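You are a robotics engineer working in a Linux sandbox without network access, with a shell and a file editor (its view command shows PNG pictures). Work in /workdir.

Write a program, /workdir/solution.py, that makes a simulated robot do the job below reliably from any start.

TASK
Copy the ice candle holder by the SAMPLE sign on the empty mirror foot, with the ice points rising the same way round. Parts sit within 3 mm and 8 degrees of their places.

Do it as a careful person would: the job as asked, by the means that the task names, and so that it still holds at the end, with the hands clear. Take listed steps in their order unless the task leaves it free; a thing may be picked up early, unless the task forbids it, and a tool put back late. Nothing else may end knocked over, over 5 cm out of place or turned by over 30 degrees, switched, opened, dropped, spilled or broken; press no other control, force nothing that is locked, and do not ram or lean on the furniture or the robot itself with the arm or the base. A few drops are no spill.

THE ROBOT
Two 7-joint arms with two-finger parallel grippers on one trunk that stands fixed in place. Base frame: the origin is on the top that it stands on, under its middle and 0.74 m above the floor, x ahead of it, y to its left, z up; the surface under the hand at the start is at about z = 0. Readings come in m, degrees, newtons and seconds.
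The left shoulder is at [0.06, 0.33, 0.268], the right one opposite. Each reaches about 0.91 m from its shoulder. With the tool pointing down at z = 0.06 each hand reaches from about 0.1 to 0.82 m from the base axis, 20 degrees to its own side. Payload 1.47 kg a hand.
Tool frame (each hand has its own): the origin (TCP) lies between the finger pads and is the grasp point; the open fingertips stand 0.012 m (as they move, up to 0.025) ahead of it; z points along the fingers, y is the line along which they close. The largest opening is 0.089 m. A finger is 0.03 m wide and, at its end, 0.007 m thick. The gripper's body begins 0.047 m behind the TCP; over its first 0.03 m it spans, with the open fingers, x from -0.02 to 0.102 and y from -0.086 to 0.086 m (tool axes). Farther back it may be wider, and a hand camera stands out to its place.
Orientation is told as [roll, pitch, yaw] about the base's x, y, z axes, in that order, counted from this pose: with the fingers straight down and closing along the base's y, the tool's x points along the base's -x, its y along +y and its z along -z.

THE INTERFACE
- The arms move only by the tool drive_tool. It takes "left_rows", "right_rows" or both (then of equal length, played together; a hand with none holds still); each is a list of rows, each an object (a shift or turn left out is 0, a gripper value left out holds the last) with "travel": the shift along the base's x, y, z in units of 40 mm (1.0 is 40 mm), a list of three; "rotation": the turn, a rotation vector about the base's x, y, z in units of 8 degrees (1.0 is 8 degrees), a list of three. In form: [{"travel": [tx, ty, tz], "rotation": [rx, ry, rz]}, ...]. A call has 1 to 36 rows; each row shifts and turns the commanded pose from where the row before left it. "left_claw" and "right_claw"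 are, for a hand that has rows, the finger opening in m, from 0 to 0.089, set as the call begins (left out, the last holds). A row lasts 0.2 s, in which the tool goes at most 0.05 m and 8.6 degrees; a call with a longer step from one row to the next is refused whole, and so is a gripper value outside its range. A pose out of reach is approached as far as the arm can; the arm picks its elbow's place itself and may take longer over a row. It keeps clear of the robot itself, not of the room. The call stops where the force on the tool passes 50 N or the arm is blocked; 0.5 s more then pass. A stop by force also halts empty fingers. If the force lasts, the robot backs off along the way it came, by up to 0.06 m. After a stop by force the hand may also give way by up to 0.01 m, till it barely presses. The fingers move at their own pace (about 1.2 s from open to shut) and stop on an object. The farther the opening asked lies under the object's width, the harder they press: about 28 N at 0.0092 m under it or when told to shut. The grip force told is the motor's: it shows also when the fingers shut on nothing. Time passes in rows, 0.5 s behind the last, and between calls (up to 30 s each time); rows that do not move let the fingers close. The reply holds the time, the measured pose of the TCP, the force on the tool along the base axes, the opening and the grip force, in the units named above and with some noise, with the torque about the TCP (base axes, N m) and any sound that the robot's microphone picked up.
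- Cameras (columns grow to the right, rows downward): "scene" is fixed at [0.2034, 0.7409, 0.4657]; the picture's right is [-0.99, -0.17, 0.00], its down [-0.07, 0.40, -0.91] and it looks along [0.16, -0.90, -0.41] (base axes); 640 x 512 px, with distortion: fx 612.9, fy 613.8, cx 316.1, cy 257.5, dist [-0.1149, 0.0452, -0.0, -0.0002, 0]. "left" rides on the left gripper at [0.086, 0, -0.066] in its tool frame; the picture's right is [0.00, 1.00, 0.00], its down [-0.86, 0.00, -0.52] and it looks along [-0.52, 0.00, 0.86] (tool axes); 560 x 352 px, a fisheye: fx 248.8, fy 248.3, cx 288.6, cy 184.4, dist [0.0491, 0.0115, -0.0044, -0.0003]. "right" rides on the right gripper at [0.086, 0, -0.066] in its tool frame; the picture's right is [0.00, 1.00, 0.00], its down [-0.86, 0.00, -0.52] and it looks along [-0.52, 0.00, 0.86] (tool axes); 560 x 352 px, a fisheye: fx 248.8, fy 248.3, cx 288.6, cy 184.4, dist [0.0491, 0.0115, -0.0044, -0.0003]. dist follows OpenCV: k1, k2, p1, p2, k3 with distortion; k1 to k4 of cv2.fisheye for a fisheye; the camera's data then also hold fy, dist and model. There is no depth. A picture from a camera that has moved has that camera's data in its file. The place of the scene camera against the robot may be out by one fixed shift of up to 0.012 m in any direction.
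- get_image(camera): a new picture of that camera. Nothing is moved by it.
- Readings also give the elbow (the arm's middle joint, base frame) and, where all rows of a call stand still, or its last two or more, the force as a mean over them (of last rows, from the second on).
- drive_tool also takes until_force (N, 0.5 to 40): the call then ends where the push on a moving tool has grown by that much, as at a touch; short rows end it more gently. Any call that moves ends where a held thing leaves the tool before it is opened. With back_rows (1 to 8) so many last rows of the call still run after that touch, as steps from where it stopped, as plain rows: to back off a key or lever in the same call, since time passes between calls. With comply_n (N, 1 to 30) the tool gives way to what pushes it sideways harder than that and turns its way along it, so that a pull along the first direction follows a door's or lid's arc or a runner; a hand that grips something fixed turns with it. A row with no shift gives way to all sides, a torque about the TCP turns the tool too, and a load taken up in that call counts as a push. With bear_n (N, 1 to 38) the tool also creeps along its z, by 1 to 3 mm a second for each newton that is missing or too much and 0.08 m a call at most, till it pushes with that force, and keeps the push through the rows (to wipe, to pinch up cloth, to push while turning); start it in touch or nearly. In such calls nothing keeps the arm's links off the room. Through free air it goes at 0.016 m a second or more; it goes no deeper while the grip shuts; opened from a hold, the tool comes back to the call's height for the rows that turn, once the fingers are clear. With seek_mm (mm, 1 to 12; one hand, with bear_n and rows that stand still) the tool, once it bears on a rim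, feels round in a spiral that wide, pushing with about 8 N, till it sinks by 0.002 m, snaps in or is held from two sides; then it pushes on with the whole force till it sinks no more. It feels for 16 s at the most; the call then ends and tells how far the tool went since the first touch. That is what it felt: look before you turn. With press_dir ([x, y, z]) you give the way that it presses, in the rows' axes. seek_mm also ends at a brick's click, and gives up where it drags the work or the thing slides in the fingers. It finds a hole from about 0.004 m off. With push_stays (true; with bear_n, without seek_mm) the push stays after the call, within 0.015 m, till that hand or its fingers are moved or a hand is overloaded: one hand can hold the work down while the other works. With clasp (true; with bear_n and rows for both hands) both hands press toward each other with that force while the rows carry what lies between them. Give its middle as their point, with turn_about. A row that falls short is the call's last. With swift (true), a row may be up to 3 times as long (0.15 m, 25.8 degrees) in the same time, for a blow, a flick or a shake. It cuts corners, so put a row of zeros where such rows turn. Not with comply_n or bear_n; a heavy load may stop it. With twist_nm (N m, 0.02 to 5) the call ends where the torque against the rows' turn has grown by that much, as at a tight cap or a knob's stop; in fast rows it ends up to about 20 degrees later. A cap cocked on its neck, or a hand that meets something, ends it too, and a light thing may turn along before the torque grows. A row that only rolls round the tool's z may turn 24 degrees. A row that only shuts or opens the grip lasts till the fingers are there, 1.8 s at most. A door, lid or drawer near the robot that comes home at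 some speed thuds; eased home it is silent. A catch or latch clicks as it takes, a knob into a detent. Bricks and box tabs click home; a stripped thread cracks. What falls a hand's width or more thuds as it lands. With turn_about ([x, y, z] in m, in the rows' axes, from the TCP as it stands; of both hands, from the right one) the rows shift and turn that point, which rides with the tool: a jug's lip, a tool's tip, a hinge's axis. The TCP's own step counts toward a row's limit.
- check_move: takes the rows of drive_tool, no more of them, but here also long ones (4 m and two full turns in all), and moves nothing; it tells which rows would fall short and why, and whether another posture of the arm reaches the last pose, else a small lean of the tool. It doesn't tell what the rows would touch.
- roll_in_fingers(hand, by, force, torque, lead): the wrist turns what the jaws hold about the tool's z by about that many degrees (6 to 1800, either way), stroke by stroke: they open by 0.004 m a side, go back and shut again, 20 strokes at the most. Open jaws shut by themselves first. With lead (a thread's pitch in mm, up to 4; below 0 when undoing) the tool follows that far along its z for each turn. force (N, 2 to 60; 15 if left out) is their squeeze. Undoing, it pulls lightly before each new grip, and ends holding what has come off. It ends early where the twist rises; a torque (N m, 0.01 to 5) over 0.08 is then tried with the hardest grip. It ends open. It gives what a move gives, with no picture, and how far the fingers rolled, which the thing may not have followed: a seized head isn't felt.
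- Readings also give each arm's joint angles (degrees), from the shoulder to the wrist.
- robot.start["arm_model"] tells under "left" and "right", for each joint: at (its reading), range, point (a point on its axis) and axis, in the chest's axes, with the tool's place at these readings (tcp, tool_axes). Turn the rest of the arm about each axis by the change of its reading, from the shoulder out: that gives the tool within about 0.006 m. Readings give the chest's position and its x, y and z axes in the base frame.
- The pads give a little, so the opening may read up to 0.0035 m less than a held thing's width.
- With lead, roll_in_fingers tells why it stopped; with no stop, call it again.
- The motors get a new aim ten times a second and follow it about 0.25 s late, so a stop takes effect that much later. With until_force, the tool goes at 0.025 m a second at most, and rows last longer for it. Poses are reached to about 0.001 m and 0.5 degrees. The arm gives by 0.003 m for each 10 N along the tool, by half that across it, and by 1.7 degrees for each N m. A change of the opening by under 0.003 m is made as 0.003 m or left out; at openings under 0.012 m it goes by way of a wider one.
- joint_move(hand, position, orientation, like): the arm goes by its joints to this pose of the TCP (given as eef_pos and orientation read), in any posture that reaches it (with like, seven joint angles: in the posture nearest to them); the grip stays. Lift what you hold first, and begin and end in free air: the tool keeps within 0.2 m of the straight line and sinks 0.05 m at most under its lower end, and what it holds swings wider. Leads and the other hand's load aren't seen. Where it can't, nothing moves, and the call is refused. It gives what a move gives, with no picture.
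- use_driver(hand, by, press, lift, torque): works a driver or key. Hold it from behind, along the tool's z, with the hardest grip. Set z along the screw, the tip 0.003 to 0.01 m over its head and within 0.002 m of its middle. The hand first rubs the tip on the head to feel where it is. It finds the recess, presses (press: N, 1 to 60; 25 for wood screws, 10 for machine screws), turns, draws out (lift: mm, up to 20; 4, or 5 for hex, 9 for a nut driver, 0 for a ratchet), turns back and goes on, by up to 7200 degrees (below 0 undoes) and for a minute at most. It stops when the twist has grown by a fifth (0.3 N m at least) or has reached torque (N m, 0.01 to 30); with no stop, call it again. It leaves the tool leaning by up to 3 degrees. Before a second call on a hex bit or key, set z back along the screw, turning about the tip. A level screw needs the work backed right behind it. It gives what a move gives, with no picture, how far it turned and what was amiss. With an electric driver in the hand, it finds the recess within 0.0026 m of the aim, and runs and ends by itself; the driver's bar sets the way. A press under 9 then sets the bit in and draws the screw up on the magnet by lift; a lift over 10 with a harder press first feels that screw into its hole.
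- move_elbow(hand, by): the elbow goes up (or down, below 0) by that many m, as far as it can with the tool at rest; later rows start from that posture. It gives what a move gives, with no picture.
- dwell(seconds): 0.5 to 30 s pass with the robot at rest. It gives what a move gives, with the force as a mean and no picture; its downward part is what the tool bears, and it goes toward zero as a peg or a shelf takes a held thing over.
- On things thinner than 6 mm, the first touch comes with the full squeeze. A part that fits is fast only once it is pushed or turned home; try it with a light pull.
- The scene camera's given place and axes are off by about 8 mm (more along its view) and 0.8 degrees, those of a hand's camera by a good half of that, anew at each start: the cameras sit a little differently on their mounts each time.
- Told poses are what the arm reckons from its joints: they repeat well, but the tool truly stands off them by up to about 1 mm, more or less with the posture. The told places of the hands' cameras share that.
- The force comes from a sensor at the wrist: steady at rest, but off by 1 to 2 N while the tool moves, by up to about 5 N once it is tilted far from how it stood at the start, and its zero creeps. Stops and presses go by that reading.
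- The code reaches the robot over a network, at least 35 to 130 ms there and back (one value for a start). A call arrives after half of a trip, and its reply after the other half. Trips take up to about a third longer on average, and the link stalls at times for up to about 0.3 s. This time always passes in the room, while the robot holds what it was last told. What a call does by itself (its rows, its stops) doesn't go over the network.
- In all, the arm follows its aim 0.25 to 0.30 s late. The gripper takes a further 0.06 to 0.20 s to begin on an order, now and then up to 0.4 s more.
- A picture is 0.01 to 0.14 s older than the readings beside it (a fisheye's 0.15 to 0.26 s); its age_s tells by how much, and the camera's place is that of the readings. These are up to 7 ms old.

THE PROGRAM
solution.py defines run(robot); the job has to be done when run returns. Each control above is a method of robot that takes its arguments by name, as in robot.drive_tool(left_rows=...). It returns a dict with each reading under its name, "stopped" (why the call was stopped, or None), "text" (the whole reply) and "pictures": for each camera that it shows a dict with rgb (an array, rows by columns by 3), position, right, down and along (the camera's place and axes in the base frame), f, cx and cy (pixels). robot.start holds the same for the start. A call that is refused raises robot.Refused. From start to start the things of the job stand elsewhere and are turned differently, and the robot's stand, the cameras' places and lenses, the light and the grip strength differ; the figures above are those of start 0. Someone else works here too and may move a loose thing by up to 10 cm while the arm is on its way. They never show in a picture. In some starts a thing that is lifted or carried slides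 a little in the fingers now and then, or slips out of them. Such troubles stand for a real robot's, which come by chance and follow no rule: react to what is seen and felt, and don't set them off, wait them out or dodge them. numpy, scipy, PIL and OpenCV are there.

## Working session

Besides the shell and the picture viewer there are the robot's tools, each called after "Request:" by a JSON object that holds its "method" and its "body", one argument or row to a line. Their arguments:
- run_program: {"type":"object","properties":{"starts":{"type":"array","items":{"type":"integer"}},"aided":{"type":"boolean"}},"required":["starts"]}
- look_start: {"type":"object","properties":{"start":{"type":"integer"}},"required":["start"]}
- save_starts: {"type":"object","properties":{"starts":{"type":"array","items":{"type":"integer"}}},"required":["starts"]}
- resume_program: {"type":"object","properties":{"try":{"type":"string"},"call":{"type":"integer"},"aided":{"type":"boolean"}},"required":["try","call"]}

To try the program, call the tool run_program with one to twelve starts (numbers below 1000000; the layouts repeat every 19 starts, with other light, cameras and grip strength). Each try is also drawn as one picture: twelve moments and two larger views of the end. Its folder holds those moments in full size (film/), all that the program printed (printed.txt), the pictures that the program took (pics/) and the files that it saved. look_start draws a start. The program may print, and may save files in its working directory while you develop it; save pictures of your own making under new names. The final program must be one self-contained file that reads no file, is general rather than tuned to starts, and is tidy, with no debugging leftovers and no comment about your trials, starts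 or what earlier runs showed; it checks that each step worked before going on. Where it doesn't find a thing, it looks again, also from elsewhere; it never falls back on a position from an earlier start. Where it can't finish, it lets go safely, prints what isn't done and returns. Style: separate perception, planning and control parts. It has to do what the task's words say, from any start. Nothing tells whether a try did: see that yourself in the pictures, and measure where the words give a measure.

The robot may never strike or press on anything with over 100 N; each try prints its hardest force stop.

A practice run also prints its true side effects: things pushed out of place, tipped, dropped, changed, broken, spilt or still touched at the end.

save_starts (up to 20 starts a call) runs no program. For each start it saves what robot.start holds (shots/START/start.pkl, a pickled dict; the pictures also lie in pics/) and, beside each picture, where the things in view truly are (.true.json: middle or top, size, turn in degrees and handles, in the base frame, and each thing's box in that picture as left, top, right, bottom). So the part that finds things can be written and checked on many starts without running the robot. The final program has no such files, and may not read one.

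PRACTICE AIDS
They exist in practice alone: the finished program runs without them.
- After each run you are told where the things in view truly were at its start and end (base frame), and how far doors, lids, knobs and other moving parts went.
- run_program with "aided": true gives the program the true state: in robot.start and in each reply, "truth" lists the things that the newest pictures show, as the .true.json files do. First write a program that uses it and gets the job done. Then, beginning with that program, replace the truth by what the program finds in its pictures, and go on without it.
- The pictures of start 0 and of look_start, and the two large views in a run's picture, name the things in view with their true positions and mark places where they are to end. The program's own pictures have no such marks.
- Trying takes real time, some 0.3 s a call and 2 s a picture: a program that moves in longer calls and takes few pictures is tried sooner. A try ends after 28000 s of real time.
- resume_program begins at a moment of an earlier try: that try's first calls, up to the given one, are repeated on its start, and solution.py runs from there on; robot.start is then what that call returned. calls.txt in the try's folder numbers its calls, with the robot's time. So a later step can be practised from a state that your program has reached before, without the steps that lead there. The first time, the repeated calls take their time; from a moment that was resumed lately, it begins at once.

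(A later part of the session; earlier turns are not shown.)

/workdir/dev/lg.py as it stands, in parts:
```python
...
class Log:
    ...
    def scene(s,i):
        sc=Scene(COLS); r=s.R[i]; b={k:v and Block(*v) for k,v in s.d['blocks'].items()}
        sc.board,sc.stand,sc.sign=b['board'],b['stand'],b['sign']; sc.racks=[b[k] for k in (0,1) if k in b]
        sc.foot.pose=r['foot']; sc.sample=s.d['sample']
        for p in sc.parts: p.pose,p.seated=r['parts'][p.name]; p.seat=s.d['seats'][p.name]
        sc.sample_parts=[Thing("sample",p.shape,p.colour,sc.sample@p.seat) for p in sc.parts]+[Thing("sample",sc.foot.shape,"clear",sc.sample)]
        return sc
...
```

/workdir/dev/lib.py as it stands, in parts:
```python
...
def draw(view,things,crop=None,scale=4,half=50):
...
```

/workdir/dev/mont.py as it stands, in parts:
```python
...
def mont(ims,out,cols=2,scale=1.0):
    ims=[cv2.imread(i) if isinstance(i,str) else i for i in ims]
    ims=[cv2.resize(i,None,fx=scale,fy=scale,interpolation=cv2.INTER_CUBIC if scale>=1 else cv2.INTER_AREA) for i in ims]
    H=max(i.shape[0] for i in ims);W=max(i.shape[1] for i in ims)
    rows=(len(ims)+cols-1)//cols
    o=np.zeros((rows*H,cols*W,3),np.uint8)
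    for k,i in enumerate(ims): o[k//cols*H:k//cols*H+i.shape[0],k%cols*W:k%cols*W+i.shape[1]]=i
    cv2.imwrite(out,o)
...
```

Request:
{"method": "run_program", "body": {
  "starts": [5027,5058,5034,5079,5037,5002,5078,5018],
  "aided": true
}}

```text
start 5027: the program ran to its end; ended at 422 s after 251 calls; force stops 0; side effects: none; picture: runs/035_start5027/film.png
truly, at the start (base frame, m): empty mirror foot middle [0.369, 0.003, 0.02], turned -90.0 degrees; stemmed candle cup middle [0.477, -0.257, 0.039], turned 82.0 degrees; purple tea light middle [0.382, -0.268, 0.028], turned 102.0 degrees; clear ice point middle [0.204, 0.179, 0.021], turned 27.0 degrees; teal ice point middle [0.177, 0.275, 0.027], turned 70.0 degrees; clear ice point middle [0.261, -0.161, 0.041], turned -157.0 degrees; teal ice point middle [0.165, 0.097, 0.039], turned -1.0 degrees; clear ice point middle [0.302, -0.242, 0.057], turned -90.0 degrees; teal ice point middle [0.303, -0.122, 0.063], turned -90.0 degrees; finished ice candle holder middle [0.461, 0.167, 0.064], turned -90.0 degrees; goblet stand middle [0.418, -0.133, 0.018], turned -90.0 degrees; right ice rack middle [0.303, -0.182, 0.016], turned -90.0 degrees; sample sign middle [0.346, 0.198, 0.022], turned -90.0 degrees; left ice rack middle [0.271, 0.169, 0.016], turned -90.0 degrees; blue project board middle [0.379, 0.003, 0.004], turned -90.0 degrees
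truly, at the end (base frame, m): empty mirror foot middle [0.369, 0.003, 0.02], turned -91.0 degrees; stemmed candle cup middle [0.369, 0.003, 0.05], turned 80.0 degrees; purple tea light middle [0.369, 0.004, 0.09], turned 101.0 degrees; clear ice point middle [0.328, 0.028, 0.04], turned 30.0 degrees; teal ice point middle [0.369, 0.051, 0.046], turned 90.0 degrees; clear ice point middle [0.411, 0.027, 0.052], turned -150.0 degrees; teal ice point middle [0.41, -0.021, 0.058], turned 29.0 degrees; clear ice point middle [0.369, -0.045, 0.064], turned -90.0 degrees; teal ice point middle [0.327, -0.021, 0.07], turned -91.0 degrees; red tape gun middle [0.162, 0.699, 0.029], turned 10.0 degrees; sample sign middle [0.346, 0.198, 0.022], turned -90.0 degrees
real 535 s, 67 pictures The candle holder is built.

start 5058: the program ran to its end; ended at 745 s after 411 calls; force stops 0; side effects: none; picture: runs/035_start5058/film.png
truly, at the start (base frame, m): empty mirror foot middle [0.363, 0.013, 0.02], turned -89.0 degrees; stemmed candle cup middle [0.406, -0.254, 0.039], turned 162.0 degrees; purple tea light middle [0.496, -0.242, 0.028], turned 53.0 degrees; clear ice point middle [0.304, 0.136, 0.029], turned -13.0 degrees; teal ice point middle [0.277, 0.314, 0.035], turned -116.0 degrees; clear ice point middle [0.224, -0.157, 0.041], turned 3.0 degrees; teal ice point middle [0.221, 0.114, 0.047], turned -19.0 degrees; clear ice point middle [0.301, -0.233, 0.057], turned -89.0 degrees; teal ice point middle [0.299, -0.113, 0.063], turned -89.0 degrees; finished ice candle holder middle [0.451, 0.179, 0.064], turned -89.0 degrees; goblet stand middle [0.415, -0.122, 0.018], turned -89.0 degrees; right ice rack middle [0.3, -0.173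, 0.016], turned -89.0 degrees; sample sign middle [0.336, 0.208, 0.022], turned -89.0 degrees; left ice rack middle [0.261, 0.177, 0.016], turned -89.0 degrees; blue project board middle [0.373, 0.013, 0.004], turned -89.0 degrees
truly, at the end (base frame, m): empty mirror foot middle [0.363, 0.013, 0.02], turned -89.0 degrees; stemmed candle cup middle [0.363, 0.013, 0.05], turned -43.0 degrees; purple tea light middle [0.364, 0.014, 0.09], turned 59.0 degrees; clear ice point middle [0.321, 0.037, 0.04], turned -29.0 degrees; teal ice point middle [0.362, 0.061, 0.046], turned -89.0 degrees; clear ice point middle [0.404, 0.038, 0.052], turned -29.0 degrees; teal ice point middle [0.405, -0.011, 0.058], turned -29.0 degrees; clear ice point middle [0.364, -0.035, 0.064], turned -90.0 degrees; teal ice point middle [0.321, -0.012, 0.07], turned -90.0 degrees; red tape gun middle [0.162, 0.699, 0.029], turned 10.0 degrees; sample sign middle [0.336, 0.208, 0.022], turned -89.0 degrees; finished ice candle holder middle [0.451, 0.179, 0.064], turned -89.0 degrees
real 921 s, 115 pictures Setback: the candle cup is no longer where it was. | Setback: the mirror foot is no longer where it was. | The candle holder is built.

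start 5034: the program ran to its end; ended at 411 s after 255 calls; force stops 0; side effects: none; picture: runs/035_start5034/film.png
truly, at the start (base frame, m): empty mirror foot middle [0.323, -0.018, 0.02], turned -88.0 degrees; stemmed candle cup middle [0.467, -0.263, 0.039], turned -71.0 degrees; purple tea light middle [0.461, -0.192, 0.028], turned 118.0 degrees; clear ice point middle [0.141, 0.176, 0.021], turned 136.0 degrees; teal ice point middle [0.139, 0.242, 0.027], turned -130.0 degrees; clear ice point middle [0.191, -0.234, 0.041], turned 37.0 degrees; teal ice point middle [0.174, 0.108, 0.047], turned 49.0 degrees; clear ice point middle [0.265, -0.265, 0.057], turned -88.0 degrees; teal ice point middle [0.262, -0.145, 0.063], turned -88.0 degrees; finished ice candle holder middle [0.408, 0.149, 0.064], turned -88.0 degrees; sample sign middle [0.292, 0.176, 0.022], turned -88.0 degrees; left ice rack middle [0.218, 0.143, 0.016], turned -88.0 degrees; goblet stand middle [0.377, -0.152, 0.018], turned -88.0 degrees; right ice rack middle [0.264, -0.205, 0.016], turned -88.0 degrees; blue project board middle [0.333, -0.018, 0.004], turned -88.0 degrees
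truly, at the end (base frame, m): empty mirror foot middle [0.323, -0.018, 0.02], turned -88.0 degrees; stemmed candle cup middle [0.323, -0.018, 0.05], turned -75.0 degrees; purple tea light middle [0.324, -0.018, 0.09], turned 115.0 degrees; clear ice point middle [0.28, 0.004, 0.04], turned 151.0 degrees; teal ice point middle [0.321, 0.03, 0.046], turned -88.0 degrees; clear ice point middle [0.363, 0.007, 0.052], turned -28.0 degrees; teal ice point middle [0.365, -0.041, 0.058], turned 32.0 degrees; clear ice point middle [0.325, -0.066, 0.064], turned -148.0 degrees; teal ice point middle [0.282, -0.043, 0.07], turned -89.0 degrees; red tape gun middle [0.112, 0.649, 0.029], turned 10.0 degrees; right ice rack middle [0.263, -0.206, 0.016], turned -88.0 degrees
real 540 s, 67 pictures The candle holder is built.

start 5079: the program ran to its end; ended at 698 s after 435 calls; force stops 0; side effects: none; picture: runs/035_start5079/film.png
truly, at the start (base frame, m): empty mirror foot middle [0.324, -0.02, 0.02], turned -89.0 degrees; stemmed candle cup middle [0.337, -0.279, 0.039], turned 1.0 degrees; purple tea light middle [0.456, -0.289, 0.028], turned -78.0 degrees; clear ice point middle [0.142, 0.109, 0.021], turned -87.0 degrees; teal ice point middle [0.118, 0.218, 0.027], turned 97.0 degrees; clear ice point middle [0.214, -0.162, 0.041], turned 10.0 degrees; teal ice point middle [0.157, 0.016, 0.039], turned -102.0 degrees; clear ice point middle [0.261, -0.266, 0.057], turned -89.0 degrees; teal ice point middle [0.26, -0.146, 0.063], turned -89.0 degrees; finished ice candle holder middle [0.412, 0.146, 0.064], turned -89.0 degrees; sample sign middle [0.297, 0.175, 0.022], turned -89.0 degrees; goblet stand middle [0.375, -0.155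, 0.018], turned -89.0 degrees; left ice rack middle [0.222, 0.144, 0.016], turned -89.0 degrees; blue project board middle [0.334, -0.02, 0.004], turned -89.0 degrees; right ice rack middle [0.261, -0.206, 0.016], turned -89.0 degrees
truly, at the end (base frame, m): empty mirror foot middle [0.324, -0.02, 0.02], turned -89.0 degrees; stemmed candle cup middle [0.324, -0.02, 0.05], turned 1.0 degrees; purple tea light middle [0.324, -0.02, 0.09], turned -75.0 degrees; clear ice point middle [0.282, 0.004, 0.04], turned -89.0 degrees; teal ice point middle [0.323, 0.028, 0.046], turned -29.0 degrees; clear ice point middle [0.365, 0.004, 0.052], turned 31.0 degrees; teal ice point middle [0.365, -0.043, 0.058], turned -149.0 degrees; clear ice point middle [0.324, -0.068, 0.064], turned 91.0 degrees; teal ice point middle [0.282, -0.045, 0.07], turned -90.0 degrees; red tape gun middle [0.112, 0.649, 0.029], turned 10.0 degrees; right ice rack middle [0.26, -0.206, 0.016], turned -89.0 degrees
real 873 s, 117 pictures Setback: the 54 mm teal ice point slipped out of the fingers. | Setback: the 90 mm clear ice point slipped out of the fingers. | The candle holder is built.

start 5037: the program ran to its end; ended at 809 s after 551 calls; force stops 0; side effects: none; picture: runs/035_start5037/film.png
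truly, at the start (base frame, m): empty mirror foot middle [0.325, -0.096, 0.02], turned -89.0 degrees; stemmed candle cup middle [0.442, -0.139, 0.039], turned -177.0 degrees; purple tea light middle [0.433, -0.307, 0.028], turned -104.0 degrees; clear ice point middle [0.145, 0.068, 0.01], turned 122.0 degrees; teal ice point middle [0.145, 0.103, 0.01], turned -82.0 degrees; clear ice point middle [0.154, -0.291, 0.033], turned -178.0 degrees; teal ice point middle [0.144, -0.017, 0.039], turned -180.0 degrees; clear ice point middle [0.264, -0.342, 0.057], turned -89.0 degrees; teal ice point middle [0.262, -0.222, 0.063], turned -89.0 degrees; finished ice candle holder middle [0.413, 0.07, 0.064], turned -89.0 degrees; blue project board middle [0.335, -0.096, 0.004], turned -89.0 degrees; sample sign middle [0.298, 0.099, 0.022], turned -89.0 degrees; goblet stand middle [0.377, -0.23, 0.018], turned -89.0 degrees; right ice rack middle [0.263, -0.282, 0.016], turned -89.0 degrees; left ice rack middle [0.223, 0.068, 0.016], turned -89.0 degrees
truly, at the end (base frame, m): empty mirror foot middle [0.325, -0.096, 0.02], turned -89.0 degrees; stemmed candle cup middle [0.326, -0.096, 0.05], turned 180.0 degrees; purple tea light middle [0.327, -0.095, 0.09], turned -101.0 degrees; clear ice point middle [0.284, -0.072, 0.04], turned 31.0 degrees; teal ice point middle [0.324, -0.048, 0.046], turned 31.0 degrees; clear ice point middle [0.366, -0.071, 0.052], turned 151.0 degrees; teal ice point middle [0.367, -0.119, 0.058], turned 150.0 degrees; clear ice point middle [0.326, -0.144, 0.064], turned -149.0 degrees; teal ice point middle [0.284, -0.12, 0.07], turned -29.0 degrees; right ice rack middle [0.263, -0.282, 0.016], turned -89.0 degrees; red tape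 gun middle [0.112, 0.599, 0.029], turned 10.0 degrees; goblet stand middle [0.377, -0.23, 0.018], turned -89.0 degrees
real 1033 s, 132 pictures Setback: the 42 mm clear ice point is no longer where it was. | Setback: the 42 mm clear ice point slipped out of the fingers. | The candle holder is built.

start 5002: the program ran to its end; ended at 590 s after 345 calls; force stops 0; side effects: none; picture: runs/035_start5002/film.png
truly, at the start (base frame, m): empty mirror foot middle [0.405, -0.014, 0.02], turned 87.0 degrees; stemmed candle cup middle [0.464, -0.289, 0.039], turned -57.0 degrees; purple tea light middle [0.511, -0.13, 0.028], turned -126.0 degrees; clear ice point middle [0.177, 0.153, 0.01], turned 101.0 degrees; teal ice point middle [0.241, 0.284, 0.035], turned 135.0 degrees; clear ice point middle [0.227, -0.201, 0.041], turned 168.0 degrees; teal ice point middle [0.223, 0.075, 0.047], turned -49.0 degrees; clear ice point middle [0.315, -0.267, 0.057], turned -87.0 degrees; teal ice point middle [0.308, -0.147, 0.063], turned -87.0 degrees; goblet stand middle [0.424, -0.15, 0.018], turned -87.0 degrees; finished ice candle holder middle [0.446, 0.151, 0.064], turned -87.0 degrees; right ice rack middle [0.312, -0.207, 0.016], turned -87.0 degrees; sample sign middle [0.329, 0.175, 0.022], turned -87.0 degrees; left ice rack middle [0.256, 0.14, 0.016], turned -87.0 degrees; blue project board middle [0.376, -0.018, 0.004], turned -87.0 degrees
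truly, at the end (base frame, m): empty mirror foot middle [0.405, -0.014, 0.02], turned 87.0 degrees; stemmed candle cup middle [0.405, -0.015, 0.05], turned -63.0 degrees; purple tea light middle [0.406, -0.014, 0.09], turned -120.0 degrees; clear ice point middle [0.364, 0.012, 0.04], turned 148.0 degrees; teal ice point middle [0.407, 0.034, 0.046], turned 87.0 degrees; clear ice point middle [0.447, 0.007, 0.052], turned 87.0 degrees; teal ice point middle [0.445, -0.041, 0.058], turned -33.0 degrees; clear ice point middle [0.402, -0.063, 0.064], turned -94.0 degrees; teal ice point middle [0.362, -0.036, 0.07], turned -93.0 degrees; red tape gun middle [0.162, 0.649, 0.029], turned 10.0 degrees; right ice rack middle [0.312, -0.207, 0.016], turned -87.0 degrees
real 746 s, 92 pictures Setback: the 42 mm clear ice point slipped out of the fingers. | The candle holder is built.

start 5078: the program ran to its end; ended at 614 s after 377 calls; force stops 0; side effects: none; picture: runs/035_start5078/film.png
truly, at the start (base frame, m): empty mirror foot middle [0.405, -0.014, 0.02], turned 87.0 degrees; stemmed candle cup middle [0.464, -0.289, 0.039], turned -57.0 degrees; purple tea light middle [0.511, -0.13, 0.028], turned -126.0 degrees; clear ice point middle [0.177, 0.153, 0.01], turned 101.0 degrees; teal ice point middle [0.241, 0.284, 0.035], turned 135.0 degrees; clear ice point middle [0.227, -0.201, 0.041], turned 168.0 degrees; teal ice point middle [0.223, 0.075, 0.047], turned -49.0 degrees; clear ice point middle [0.315, -0.267, 0.057], turned -87.0 degrees; teal ice point middle [0.308, -0.147, 0.063], turned -87.0 degrees; goblet stand middle [0.424, -0.15, 0.018], turned -87.0 degrees; right ice rack middle [0.312, -0.207, 0.016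], turned -87.0 degrees; finished ice candle holder middle [0.446, 0.151, 0.064], turned -87.0 degrees; sample sign middle [0.329, 0.175, 0.022], turned -87.0 degrees; blue project board middle [0.376, -0.018, 0.004], turned -87.0 degrees; left ice rack middle [0.256, 0.14, 0.016], turned -87.0 degrees
truly, at the end (base frame, m): empty mirror foot middle [0.404, -0.014, 0.02], turned 87.0 degrees; stemmed candle cup middle [0.405, -0.014, 0.05], turned -62.0 degrees; purple tea light middle [0.406, -0.013, 0.09], turned -121.0 degrees; clear ice point middle [0.364, 0.012, 0.04], turned 146.0 degrees; clear ice point middle [0.447, 0.008, 0.052], turned 87.0 degrees; teal ice point middle [0.445, -0.04, 0.058], turned -33.0 degrees; clear ice point middle [0.402, -0.062, 0.064], turned -93.0 degrees; teal ice point middle [0.362, -0.036, 0.07], turned -93.0 degrees; red tape gun middle [0.162, 0.649, 0.029], turned 10.0 degrees; right ice rack middle [0.311, -0.207, 0.016], turned -87.0 degrees
real 781 s, 105 pictures Setback: the 66 mm clear ice point slipped out of the fingers. | Setback: the 90 mm clear ice point slipped out of the fingers. | The candle holder is built.

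start 5018: the program ran to its end; ended at 881 s after 572 calls; force stops 0; side effects: none; picture: runs/035_start5018/film.png
truly, at the start (base frame, m): empty mirror foot middle [0.325, -0.096, 0.02], turned -89.0 degrees; stemmed candle cup middle [0.442, -0.139, 0.039], turned -177.0 degrees; purple tea light middle [0.433, -0.307, 0.028], turned -104.0 degrees; clear ice point middle [0.145, 0.068, 0.01], turned 122.0 degrees; teal ice point middle [0.145, 0.103, 0.01], turned -82.0 degrees; clear ice point middle [0.154, -0.291, 0.033], turned -178.0 degrees; teal ice point middle [0.144, -0.017, 0.039], turned -180.0 degrees; clear ice point middle [0.264, -0.342, 0.057], turned -89.0 degrees; teal ice point middle [0.262, -0.222, 0.063], turned -89.0 degrees; finished ice candle holder middle [0.413, 0.07, 0.064], turned -89.0 degrees; blue project board middle [0.335, -0.096, 0.004], turned -89.0 degrees; goblet stand middle [0.377, -0.23, 0.018], turned -89.0 degrees; sample sign middle [0.298, 0.099, 0.022], turned -89.0 degrees; right ice rack middle [0.263, -0.282, 0.016], turned -89.0 degrees; left ice rack middle [0.223, 0.068, 0.016], turned -89.0 degrees
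truly, at the end (base frame, m): empty mirror foot middle [0.325, -0.096, 0.02], turned -89.0 degrees; stemmed candle cup middle [0.326, -0.096, 0.05], turned -177.0 degrees; purple tea light middle [0.326, -0.095, 0.09], turned -102.0 degrees; clear ice point middle [0.283, -0.072, 0.04], turned 31.0 degrees; teal ice point middle [0.325, -0.047, 0.046], turned 31.0 degrees; clear ice point middle [0.366, -0.071, 0.052], turned 151.0 degrees; teal ice point middle [0.367, -0.12, 0.058], turned 150.0 degrees; clear ice point middle [0.326, -0.144, 0.064], turned -149.0 degrees; teal ice point middle [0.284, -0.12, 0.07], turned -29.0 degrees; right ice rack middle [0.263, -0.282, 0.016], turned -89.0 degrees; red tape gun middle [0.112, 0.599, 0.029], turned 10.0 degrees; goblet stand middle [0.377, -0.23, 0.018], turned -89.0 degrees
real 1063 s, 137 pictures Setback: the 42 mm clear ice point slipped out of the fingers. | Setback: there is no room for the fingers at the 42 mm clear ice point. | The candle holder is built.
```

```bash
cd /workdir && for s in 5079 5037 5002 5078 5018; do echo == $s; grep -B6 -A0 "TROUBLE.*slipped" runs/035_start$s/notes.txt | cut -c1-210; done
```

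```text
== 5079
  109 v19 foot [-0.19 -0.20 0.00] 0.2061 0.8464 106
  109 v19 plan 54 mm teal ice point seat 442 left seat cost 4.03 open 0.038 len 0.013 pick [127.7 204.3 48.4] yaw 127 lean [0.00 -30.0] place [339.0 27.6 66.9] yaw -179 lean [0.00 -30.0]
  113 v20 close 0.9347 0.595 54 mm tea at [117.9 218.1 27.1] tilt 0.0 | err [-0.10 0.14 0.06] true tilt 0 yawerr 0 up [-0.00 -0.00 1.00]
  117 v21 close 0.9578 0.5779 54 mm tea at [117.7 217.9 27.1] tilt 0.0 | err [-0.30 -0.09 0.14] true tilt 0 yawerr -0 up [-0.00 -0.00 1.00]
  124 v21 grip 0.0198 0.02 [0.21 0.25 0.00] [0.20 0.10 0.40]
  126 v21 stopped stopped in row 6 (left hand): the held thing left the tool; the commanded pose is now the measured one [-0.10 0.00 0.10] [0.02 -0.01 0.00]
  126 v21 TROUBLE the 54 mm teal ice point slipped out of the fingers
--
  436 v73 plan 90 mm clear ice point seat 666 right seat cost 2.28 open 0.038 len 0.022 pick [270.2 -266.5 91.6] yaw 180 lean [0.00 -15.0] place [328.9 -76.0 98.0] yaw 121 lean [0.00 -15.0]
  438 v74 close 0.9049 0.6428 90 mm cle at [261.1 -266.9 57.1] tilt 0.0 | err [0.06 -0.87 0.11] true tilt 0 yawerr 0 up [-0.00 -0.00 1.00]
  441 v75 close 0.7456 0.5836 90 mm cle at [261.3 -266.4 57.3] tilt 0.0 | err [0.31 -0.44 0.26] true tilt 0 yawerr 1 up [0.00 -0.00 1.00]
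  448 v75 grip 0.0198 0.02 [0.11 0.03 -0.60] [-0.10 0.90 0.60]
  448 v75 SOUND heard: thud
  450 v75 stopped stopped in row 11 (right hand): the held thing left the tool; the commanded pose is now the measured one [0.10 1.0 0.10] [-0.12 0.01 0.03]
  450 v75 TROUBLE the 90 mm clear ice point slipped out of the fingers
== 5037
  189 v34 down [0.23 -0.35 6.8]
  194 v35 in hand [-0.09 0.08 -0.05] [-0.00 -0.04 -0.00] 0.4452 0.4755 0.02 42 mm cle at [354.8 236.6 146.8] tilt 90.0 | err [-0.15 0.57 2.8] true tilt 105
  204 v37 stopped  [0.30 -0.10 0.60] [0.01 0.05 -0.01]
  204 v37 down [-0.14 -0.24 6.6]
  209 v38 in hand [0.01 0.09 0.01] [-0.00 0.02 0.00] 0.4309 0.449 0.02 42 mm cle at [356.0 236.3 146.6] tilt 90.1 | err [0.03 0.33 3.6] true tilt 105
  219 v40 stopped  [0.60 -0.10 2.3] [0.02 0.06 -0.01]
  219 v40 TROUBLE the 42 mm clear ice point slipped out of the fingers
== 5002
  122 v19 plan 42 mm clear ice point seat 232 left seat cost 1.91 open 0.038 len 0.013 pick [380.0 260.0 50.0] yaw 90 lean [0.00 0.00] place [363.7 11.9 60.5] yaw 117 lean [-0.00 0.00]
  125 v20 close 0.996 0.526 42 mm cle at [379.0 258.9 29.0] tilt 0.0 | err [-1.0 -0.13 0.01] true tilt 0 yawerr -1 up [0.00 0.00 1.00]
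  129 v21 close 0.9084 0.5638 42 mm cle at [379.2 259.0 29.1] tilt 0.0 | err [-0.77 0.01 0.15] true tilt 0 yawerr -0 up [0.00 0.00 1.00]
  135 v21 grip 0.0201 0.02 [-0.02 0.11 -0.37] [-0.10 0.30 0.30]
  138 v21 SOUND heard: thud
  142 v21 stopped stopped in row 13 (left hand): the held thing left the tool; the commanded pose is now the measured one [-0.10 0.10 0.20] [-0.03 0.00 0.00]
  142 v21 TROUBLE the 42 mm clear ice point slipped out of the fingers
== 5078
  204 v31 plan 66 mm clear ice point seat 834 right seat cost 2.19 open 0.038 len 0.022 pick [228.2 -193.5 63.8] yaw -100 lean [0.00 -15.0] place [455.3 6.6 74.0] yaw 177 lean [0.00 -15.0]
  208 v32 close 0.9851 0.653 66 mm cle at [228.7 -202.8 41.3] tilt 0.0 | err [1.7 -1.8 0.27] true tilt 0 yawerr -1 up [0.00 0.00 1.00]
  211 v33 close 0.8346 0.484 66 mm cle at [228.1 -202.1 41.4] tilt 0.0 | err [1.1 -1.1 0.43] true tilt 0 yawerr 4 up [-0.00 0.00 1.00]
  218 v33 grip 0.0199 0.02 [0.11 -0.42 -0.71] [0.20 0.10 0.30]
  221 v33 SOUND heard: thud
  224 v33 stopped stopped in row 13 (right hand): the held thing left the tool; the commanded pose is now the measured one [0.50 -0.30 -0.10] [0.06 0.08 0.00]
  224 v33 TROUBLE the 66 mm clear ice point slipped out of the fingers
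--
  438 v73 foot [-0.33 0.19 0.00] -0.9087 0.8421 57
  438 v73 plan 90 mm clear ice point seat 672 right seat cost 2.34 open 0.038 len 0.022 pick [319.1 -274.6 91.6] yaw 123 lean [0.00 -15.0] place [404.9 -71.2 98.0] yaw 117 lean [0.00 -15.0]
  441 v74 close 0.714 0.4967 90 mm cle at [312.4 -268.0 57.1] tilt 0.0 | err [-2.6 -1.0 0.11] true tilt 0 yawerr 3 up [-0.00 0.00 1.00]
  444 v75 close 0.7261 0.4368 90 mm cle at [312.9 -267.9 57.3] tilt 0.0 | err [-2.1 -0.93 0.28] true tilt 0 yawerr 3 up [-0.00 -0.00 1.00]
  451 v75 grip 0.0199 0.02 [0.06 -0.14 -0.54] [0.40 -0.60 -0.50]
  452 v75 stopped stopped in row 6 (right hand): the held thing left the tool; the commanded pose is now the measured one [0.50 -0.50 -0.60] [0.12 0.08 -0.01]
  452 v75 TROUBLE the 90 mm clear ice point slipped out of the fingers
== 5018
   54 v13 found mirror fo at [325.4 -95.6 20.2] tilt 0.0 | err [0.35 0.39 0.25] true tilt 0
   75 v13 plan 42 mm clear ice point lay 1350 left lay cost 8.85 open 0.033 len 0.018 pick [163.8 64.2 34.3] yaw 168 lean [1.0 0.86] place [346.8 160.0 41.3] yaw 60 lean [-0.00 0.00]
   80 v14 close 0.9882 0.6441 42 mm cle at [146.1 66.6 12.1] tilt 91.5 | err [1.1 -1.4 2.1] true tilt 90 up [-1.00 0.02 -0.03]
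   83 v15 close 0.8948 0.6149 42 mm cle at [146.0 66.9 11.7] tilt 91.3 | err [0.99 -1.1 1.7] true tilt 90 up [-1.00 -0.00 -0.02]
   90 v15 grip 0.0191 0.02309 [0.65 -0.63 1.6] [-0.60 -0.80 3.0]
   96 v15 stopped stopped in row 10 (left hand): the held thing left the tool; the commanded pose is now the measured one [0.00 0.00 0.40] [0.00 0.01 0.01]
   96 v15 TROUBLE the 42 mm clear ice point slipped out of the fingers
```

```bash
cd /workdir && for s in 5058 5037 5018; do echo == $s; grep -B5 -A0 "PRINT Setback: \(.*no longer\|there is no\)" runs/035_start$s/notes.txt | cut -c1-210; done; grep -h "first pass" runs/035*/notes.txt | awk '{print $5,$6,$NF}' | sort -k3 -n | head -20
```

```text
== 5058
left_wrist_torque: [0.1, 0.03, -0.01]
  247 v37 foot [0.06 -0.27 0.00] 0.06751 0.8953 86
  252 v37 plan candle cup seat 1042 right seat cost 1.88 open 0.064 len 0.013 pick [406.6 -251.8 79.4] yaw -177 lean [0.00 -0.00] place [362.8 13.3 90.7] yaw -179 lean [-0.00 0.00]
  255 v38 close 0.6184 0.5975 candle cu at [406.9 -251.6 38.7] tilt 0.0 | err [0.95 2.4 -0.32] true tilt 0 up [0.00 -0.00 1.00]
  259 v39 TROUBLE the candle cup is no longer where it was
  259 v39 PRINT Setback: the candle cup is no longer where it was.
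--
  415 v64 foot [-0.72 -0.23 -0.00] 0.2869 0.1853 25
  415 v64 TROUBLE the mirror foot is no longer where it was
  415 v64 aside right stand cost 2.64 open 0.064 len 0.013 pick [360.5 14.8 114.8] yaw 168 lean [-0.02 34.7] place [485.8 -39.0 80.0] yaw 152 lean [0.00 34.7]
  428 v64 stopped  [0.40 -0.70 0.30] [-0.01 -0.01 0.04]
  428 v64 down [-0.01 -0.12 -0.41]
  433 v65 PRINT Setback: the mirror foot is no longer where it was.
== 5037
   55 v13 found tea light at [433.5 -308.2 27.7] tilt 0.0 | err [0.53 -1.2 -0.26] true tilt 0
   55 v13 found mirror fo at [325.1 -95.6 20.2] tilt 0.0 | err [0.06 0.39 0.25] true tilt 0
   77 v13 plan 42 mm clear ice point lay 1330 left lay cost 8.83 open 0.033 len 0.018 pick [163.3 63.7 34.1] yaw 168 lean [-0.43 0.77] place [346.8 160.0 41.4] yaw 60 lean [-0.00 0.00]
   82 v14 close 0.9934 0.6822 42 mm cle at [146.0 67.2 12.1] tilt 89.1 | err [1.0 -0.78 2.1] true tilt 90 up [-1.00 0.07 0.02]
   86 v15 TROUBLE the 42 mm clear ice point is no longer where it was
   86 v15 PRINT Setback: the 42 mm clear ice point is no longer where it was.
== 5018
  240 v43 found mirror fo at [325.3 -95.6 20.3] tilt 0.0 | err [0.26 0.41 0.25] true tilt 0
  264 v43 plan 42 mm clear ice point stand 6252 left stand cost 3.83 open 0.041 len 0.011 pick [286.6 185.0 39.5] yaw -97 lean [-1.1 -39.0] place [381.8 242.3 33.5] yaw -120 lean [-0.00 50.0]
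  267 v44 close 0.9976 0.6116 42 mm cle at [285.5 173.5 19.6] tilt 89.1 | err [1.5 -0.49 1.6] true tilt 90 up [-0.51 0.86 0.02]
  272 v45 close 0.9368 0.6103 42 mm cle at [284.9 173.3 18.3] tilt 91.1 | err [0.88 -0.68 0.27] true tilt 90 up [-1.00 0.02 -0.02]
  272 v45 TROUBLE there is no room for the fingers at the 42 mm clear ice point
  272 v45 PRINT Setback: there is no room for the fingers at the 42 mm clear ice point.
candle cup 0.9661
candle cup 0.9872
candle cup 1.031
66 mm 1.04
```

```bash
cd /workdir && ls -la runs/035_start5058/ runs/035_start5037 | head -30; sed -n 10,60p runs/035_start5037/notes.txt | grep -v found | cut -c1-220; echo; sed -n 10,75p runs/035_start5018/notes.txt | grep -v "found [^4]" | cut -c1-220
```

```text
runs/035_start5037:
total 78112
drwxr-xr-x   4 agent agent     4096 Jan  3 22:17 .
drwxr-xr-x 100 agent agent     4096 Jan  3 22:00 ..
-rw-r--r--   1 agent agent    12378 Jan  1  1970 calls.txt
drwxr-xr-x   2 agent agent     4096 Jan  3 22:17 film
-rw-r--r--   1 agent agent  1260304 Jan  1  1970 film.png
-rw-r--r--   1 agent agent 78532826 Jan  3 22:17 log.pkl
-rw-r--r--   1 agent agent    31046 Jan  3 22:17 notes.txt
drwxr-xr-x   2 agent agent    12288 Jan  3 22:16 pics
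-rw-r--r--   1 agent agent      183 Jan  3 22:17 printed.txt
-rw-r--r--   1 agent agent   105741 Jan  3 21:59 solution.py

runs/035_start5058/:
total 68276
drwxr-xr-x   4 agent agent     4096 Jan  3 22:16 .
drwxr-xr-x 100 agent agent     4096 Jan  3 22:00 ..
-rw-r--r--   1 agent agent     9172 Jan  1  1970 calls.txt
drwxr-xr-x   2 agent agent     4096 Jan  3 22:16 film
-rw-r--r--   1 agent agent  1311383 Jan  1  1970 film.png
-rw-r--r--   1 agent agent 68425041 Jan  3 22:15 log.pkl
-rw-r--r--   1 agent agent    18566 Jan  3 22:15 notes.txt
drwxr-xr-x   2 agent agent    12288 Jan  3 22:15 pics
-rw-r--r--   1 agent agent      160 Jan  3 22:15 printed.txt
-rw-r--r--   1 agent agent   105741 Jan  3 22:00 solution.py
   77 v13 plan 42 mm clear ice point lay 1330 left lay cost 8.83 open 0.033 len 0.018 pick [163.3 63.7 34.1] yaw 168 lean [-0.43 0.77] place [346.8 160.0 41.4] yaw 60 lean [-0.00 0.00]
   82 v14 close 0.9934 0.6822 42 mm cle at [146.0 67.2 12.1] tilt 89.1 | err [1.0 -0.78 2.1] true tilt 90 up [-1.00 0.07 0.02]
   86 v15 TROUBLE the 42 mm clear ice point is no longer where it was
   86 v15 PRINT Setback: the 42 mm clear ice point is no longer where it was.
  138 v29 survey foot 0.6912
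  138 v29 seated? 42 mm cle at [146.0 67.2 12.1] tilt 89.1 | err [66.0 39.2 2.1] true tilt 90 0.4375 [-0.03 -0.91 -0.86] 1.409
  156 v29 plan 42 mm clear ice point lay 36 left lay cost 9.78 open 0.041 len 0.017 pick [101.8 22.9 29.5] yaw 166 lean [2.1 -10.2] place [336.2 164.6 37.0] yaw 30 lean [0.00 -10.0]
  156 v29 check left 10 left hand would fall short: row 7 (row 7: the arm would meet the robot's body; short by 0.012 m and 1.0 degrees; another posture o
  161 v30 close 0.9996 0.6938 42 mm cle at [80.3 27.8 11.3] tilt 90.7 | err [0.33 -0.23 1.3] true tilt 90 up [-0.54 0.84 -0.01]
  165 v31 close 0.9521 0.6825 42 mm cle at [80.4 27.6 11.2] tilt 90.1 | err [0.40 -0.36 1.2] true tilt 90 up [-1.00 -0.01 -0.00]
  171 v31 grip 0.0232 0.02309 [-0.79 -0.05 -0.01] [0.30 0.40 0.40]
  179 v32 in hand [0.83 -0.22 10.2] [-0.00 -18.2 0.02] 0.0986 0.5558 0.02 42 mm cle at [355.3 176.0 143.9] tilt 71.6 | err [-0.69 -0.04 2.9] true tilt 87
  189 v34 stopped  [0.20 -0.10 0.80] [0.02 0.06 0.00]
  189 v34 down [0.23 -0.35 6.8]
  194 v35 in hand [-0.09 0.08 -0.05] [-0.00 -0.04 -0.00] 0.4452 0.4755 0.02 42 mm cle at [354.8 236.6 146.8] tilt 90.0 | err [-0.15 0.57 2.8] true tilt 105
  204 v37 stopped  [0.30 -0.10 0.60] [0.01 0.05 -0.01]
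  204 v37 down [-0.14 -0.24 6.6]
  209 v38 in hand [0.01 0.09 0.01] [-0.00 0.02 0.00] 0.4309 0.449 0.02 42 mm cle at [356.0 236.3 146.6] tilt 90.1 | err [0.03 0.33 3.6] true tilt 105
  219 v40 stopped  [0.60 -0.10 2.3] [0.02 0.06 -0.01]
  219 v40 TROUBLE the 42 mm clear ice point slipped out of the fingers
  219 v40 PRINT Setback: the 42 mm clear ice point slipped out of the fingers.
  220 v40 stopped stopped in row 3 (left hand): the held thing left the tool; the commanded pose is now the measured one [0.20 0.40 0.10] [-0.04 0.04 0.00]
  264 v54 survey foot 0.7183
  264 v54 seated? 42 mm clear ice point nowhere 0.3333 [1.1 -0.25 0.16] 0.6311
  264 v54 first pass 66 mm clear ice point 1.04
  290 v54 plan 42 mm clear ice point stand 6065 left stand cost 4.11 open 0.041 len 0.015 pick [362.6 180.7 38.9] yaw -145 lean [-0.05 -30.2] place [440.0 280.5 30.0] yaw 90 lean [-0.00 60.0]
  293 v55 close 1 0.6743 42 mm cle at [354.5 175.2 18.3] tilt 90.4 | err [-1.5 0.18 0.33] true tilt 90 up [-1.00 0.01 -0.01]
  298 v56 close 0.8838 0.5975 42 mm cle at [354.9 175.1 18.0] tilt 90.0 | err [-1.1 0.14 0.04] true tilt 90 up [-1.00 -0.01 -0.00]
  304 v56 grip 0.0232 0.02309 [0.03 -0.06 0.37] [0.50 0.20 0.50]
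  312 v57 in hand [-0.05 0.32 -0.08] [0.01 -0.03 0.01] 0.6021 0.6458 0.0232 42 mm cle at [559.7 230.0 159.7] tilt 0.1 | err [-0.30 0.04 -0.31] true tilt 0 yawerr -1
  324 v59 stopped  [1.0 0.50 0.60] [0.01 0.06 -0.11]

   75 v13 plan 42 mm clear ice point lay 1350 left lay cost 8.85 open 0.033 len 0.018 pick [163.8 64.2 34.3] yaw 168 lean [1.0 0.86] place [346.8 160.0 41.3] yaw 60 lean [-0.00 0.00]
   80 v14 close 0.9882 0.6441 42 mm cle at [146.1 66.6 12.1] tilt 91.5 | err [1.1 -1.4 2.1] true tilt 90 up [-1.00 0.02 -0.03]
   83 v15 close 0.8948 0.6149 42 mm cle at [146.0 66.9 11.7] tilt 91.3 | err [0.99 -1.1 1.7] true tilt 90 up [-1.00 -0.00 -0.02]
   90 v15 grip 0.0191 0.02309 [0.65 -0.63 1.6] [-0.60 -0.80 3.0]
   96 v15 stopped stopped in row 10 (left hand): the held thing left the tool; the commanded pose is now the measured one [0.00 0.00 0.40] [0.00 0.01 0.01]
   96 v15 TROUBLE the 42 mm clear ice point slipped out of the fingers
   96 v15 PRINT Setback: the 42 mm clear ice point slipped out of the fingers.
  146 v29 survey foot 0.7439
  146 v29 seated? 42 mm clear ice point nowhere 0.3976 [-0.04 -0.46 -0.59] 1.254
  146 v29 found 42 mm cle at [277.0 125.4 18.8] tilt 88.7 | err [-0.02 -0.60 0.82] true tilt 90
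  146 v29 plan 42 mm clear ice point ['stand', 'lay'] 0 None
  186 v29 pushed [7.0 54.0 0.82] [7.0 53.5 0.00] [272.4 83.7 39.6] 82.5 [-0.10 -0.10 0.40]
  240 v43 survey foot 0.7571
  240 v43 found 42 mm cle at [284.6 172.9 18.8] tilt 89.0 | err [0.61 -1.1 0.82] true tilt 90
  264 v43 plan 42 mm clear ice point stand 6252 left stand cost 3.83 open 0.041 len 0.011 pick [286.6 185.0 39.5] yaw -97 lean [-1.1 -39.0] place [381.8 242.3 33.5] yaw -120 lean [-0.00 50.0]
  267 v44 close 0.9976 0.6116 42 mm cle at [285.5 173.5 19.6] tilt 89.1 | err [1.5 -0.49 1.6] true tilt 90 up [-0.51 0.86 0.02]
  272 v45 close 0.9368 0.6103 42 mm cle at [284.9 173.3 18.3] tilt 91.1 | err [0.88 -0.68 0.27] true tilt 90 up [-1.00 0.02 -0.02]
  272 v45 TROUBLE there is no room for the fingers at the 42 mm clear ice point
  272 v45 PRINT Setback: there is no room for the fingers at the 42 mm clear ice point.
  332 v59 survey foot 0.7451
  332 v59 seated? 42 mm cle at [284.9 173.3 18.3] tilt 91.1 | err [0.88 -0.68 0.27] true tilt 90 0.4325 [-0.17 -0.10 2.5] 0.7829
  332 v59 found 42 mm cle at [284.5 173.1 18.6] tilt 90.3 | err [0.52 -0.89 0.60] true tilt 90
  357 v59 plan 42 mm clear ice point stand 6096 left stand cost 4.08 open 0.041 len 0.013 pick [286.1 182.1 39.6] yaw -97 lean [-1.5 -30.3] place [366.5 194.2 38.0] yaw 60 lean [-0.00 60.0]
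  360 v60 close 0.9944 0.6082 42 mm cle at [285.6 173.3 19.4] tilt 89.7 | err [1.6 -0.73 1.4] true tilt 90 up [-0.50 0.86 0.01]
  364 v61 close 0.9597 0.5938 42 mm cle at [285.1 173.2 18.9] tilt 90.7 | err [1.1 -0.85 0.90] true tilt 90 up [-0.51 0.86 -0.01]
  371 v61 grip 0.0231 0.02309 [0.41 -0.04 -0.02] [-0.20 -0.20 0.80]
  381 v62 in hand [0.06 0.34 0.04] [0.01 0.09 0.01] 0.6239 0.6477 0.0231 42 mm cle at [386.1 206.0 158.0] tilt 0.1 | err [0.14 0.98 -0.03] true tilt 1 yawerr -1
  392 v64 stopped  [-0.30 -0.40 1.0] [0.09 -0.08 0.03]
  392 v64 down [0.17 0.46 0.01]
  399 v65 plan 42 mm clear ice point seat 232 left seat cost 2.19 open 0.038 len 0.013 pick [356.0 176.0 50.0] yaw 150 lean [0.00 0.00] place [283.3 -72.3 60.5] yaw 121 lean [-0.00 -0.00]
  403 v66 close 1 0.5555 42 mm cle at [355.4 175.2 29.0] tilt 0.0 | err [-0.59 0.16 0.01] true tilt 0 yawerr 2 up [0.00 0.00 1.00]
  407 v67 close 0.8718 0.4681 42 mm cle at [355.2 174.9 29.1] tilt 0.0 | err [-0.78 -0.12 0.14] true tilt 0 yawerr 2 up [0.00 0.00 1.00]
  413 v67 grip 0.0201 0.02 [0.10 -0.46 -0.29] [-0.10 0.10 0.50]
  419 v68 in hand [-0.07 0.59 -0.09] [0.01 0.05 0.01] 0.6078 0.6164 0.0201 42 mm cle at [162.7 77.1 157.6] tilt 0.2 | err [-1.3 0.09 -0.40] true tilt 0 yawerr 0
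  422 v68 short [-49.6 53.8 -0.21] [-0.50 0.20 0.20] clock: 421.9
left_eef_pos: [0.2345, -0.0186, 0.1784]
left_orientation: [0.0, 0.1, 120.6]
left_wrist_force: [-0.5, 0.2, 0.2]
left_wrist_torque: [-0.02, -0.08, 0.01]
left_grip_width: 0.0201
```

```bash
cd /workdir/dev && export OMP_NUM_THREADS=1; cat > t50.py <<'EOF'
from lg import *
ims=[]
for a in sys.argv[1:]:
    run,i=a.split(':'); i=int(i); L=Log(run); sc=L.scene(i); th=[(p.shape,p.pose) for p in sc.parts+[sc.foot] if p.pose is not None]
    ims.append(draw(L[i],th,scale=2)); m=L[i].masks
    ims.append(cv2.resize(np.uint8(255*np.dstack([m['board'],m['solid'],m['wood']])*(0.4+0.6*L[i].valid[...,None])),None,fx=2,fy=2))
mont(ims,'/workdir/v/a.png',2,0.75)
EOF
python3 t50.py 035_start5058:39 035_start5058:64 035_start5037:15
```

```text
(no output)
```

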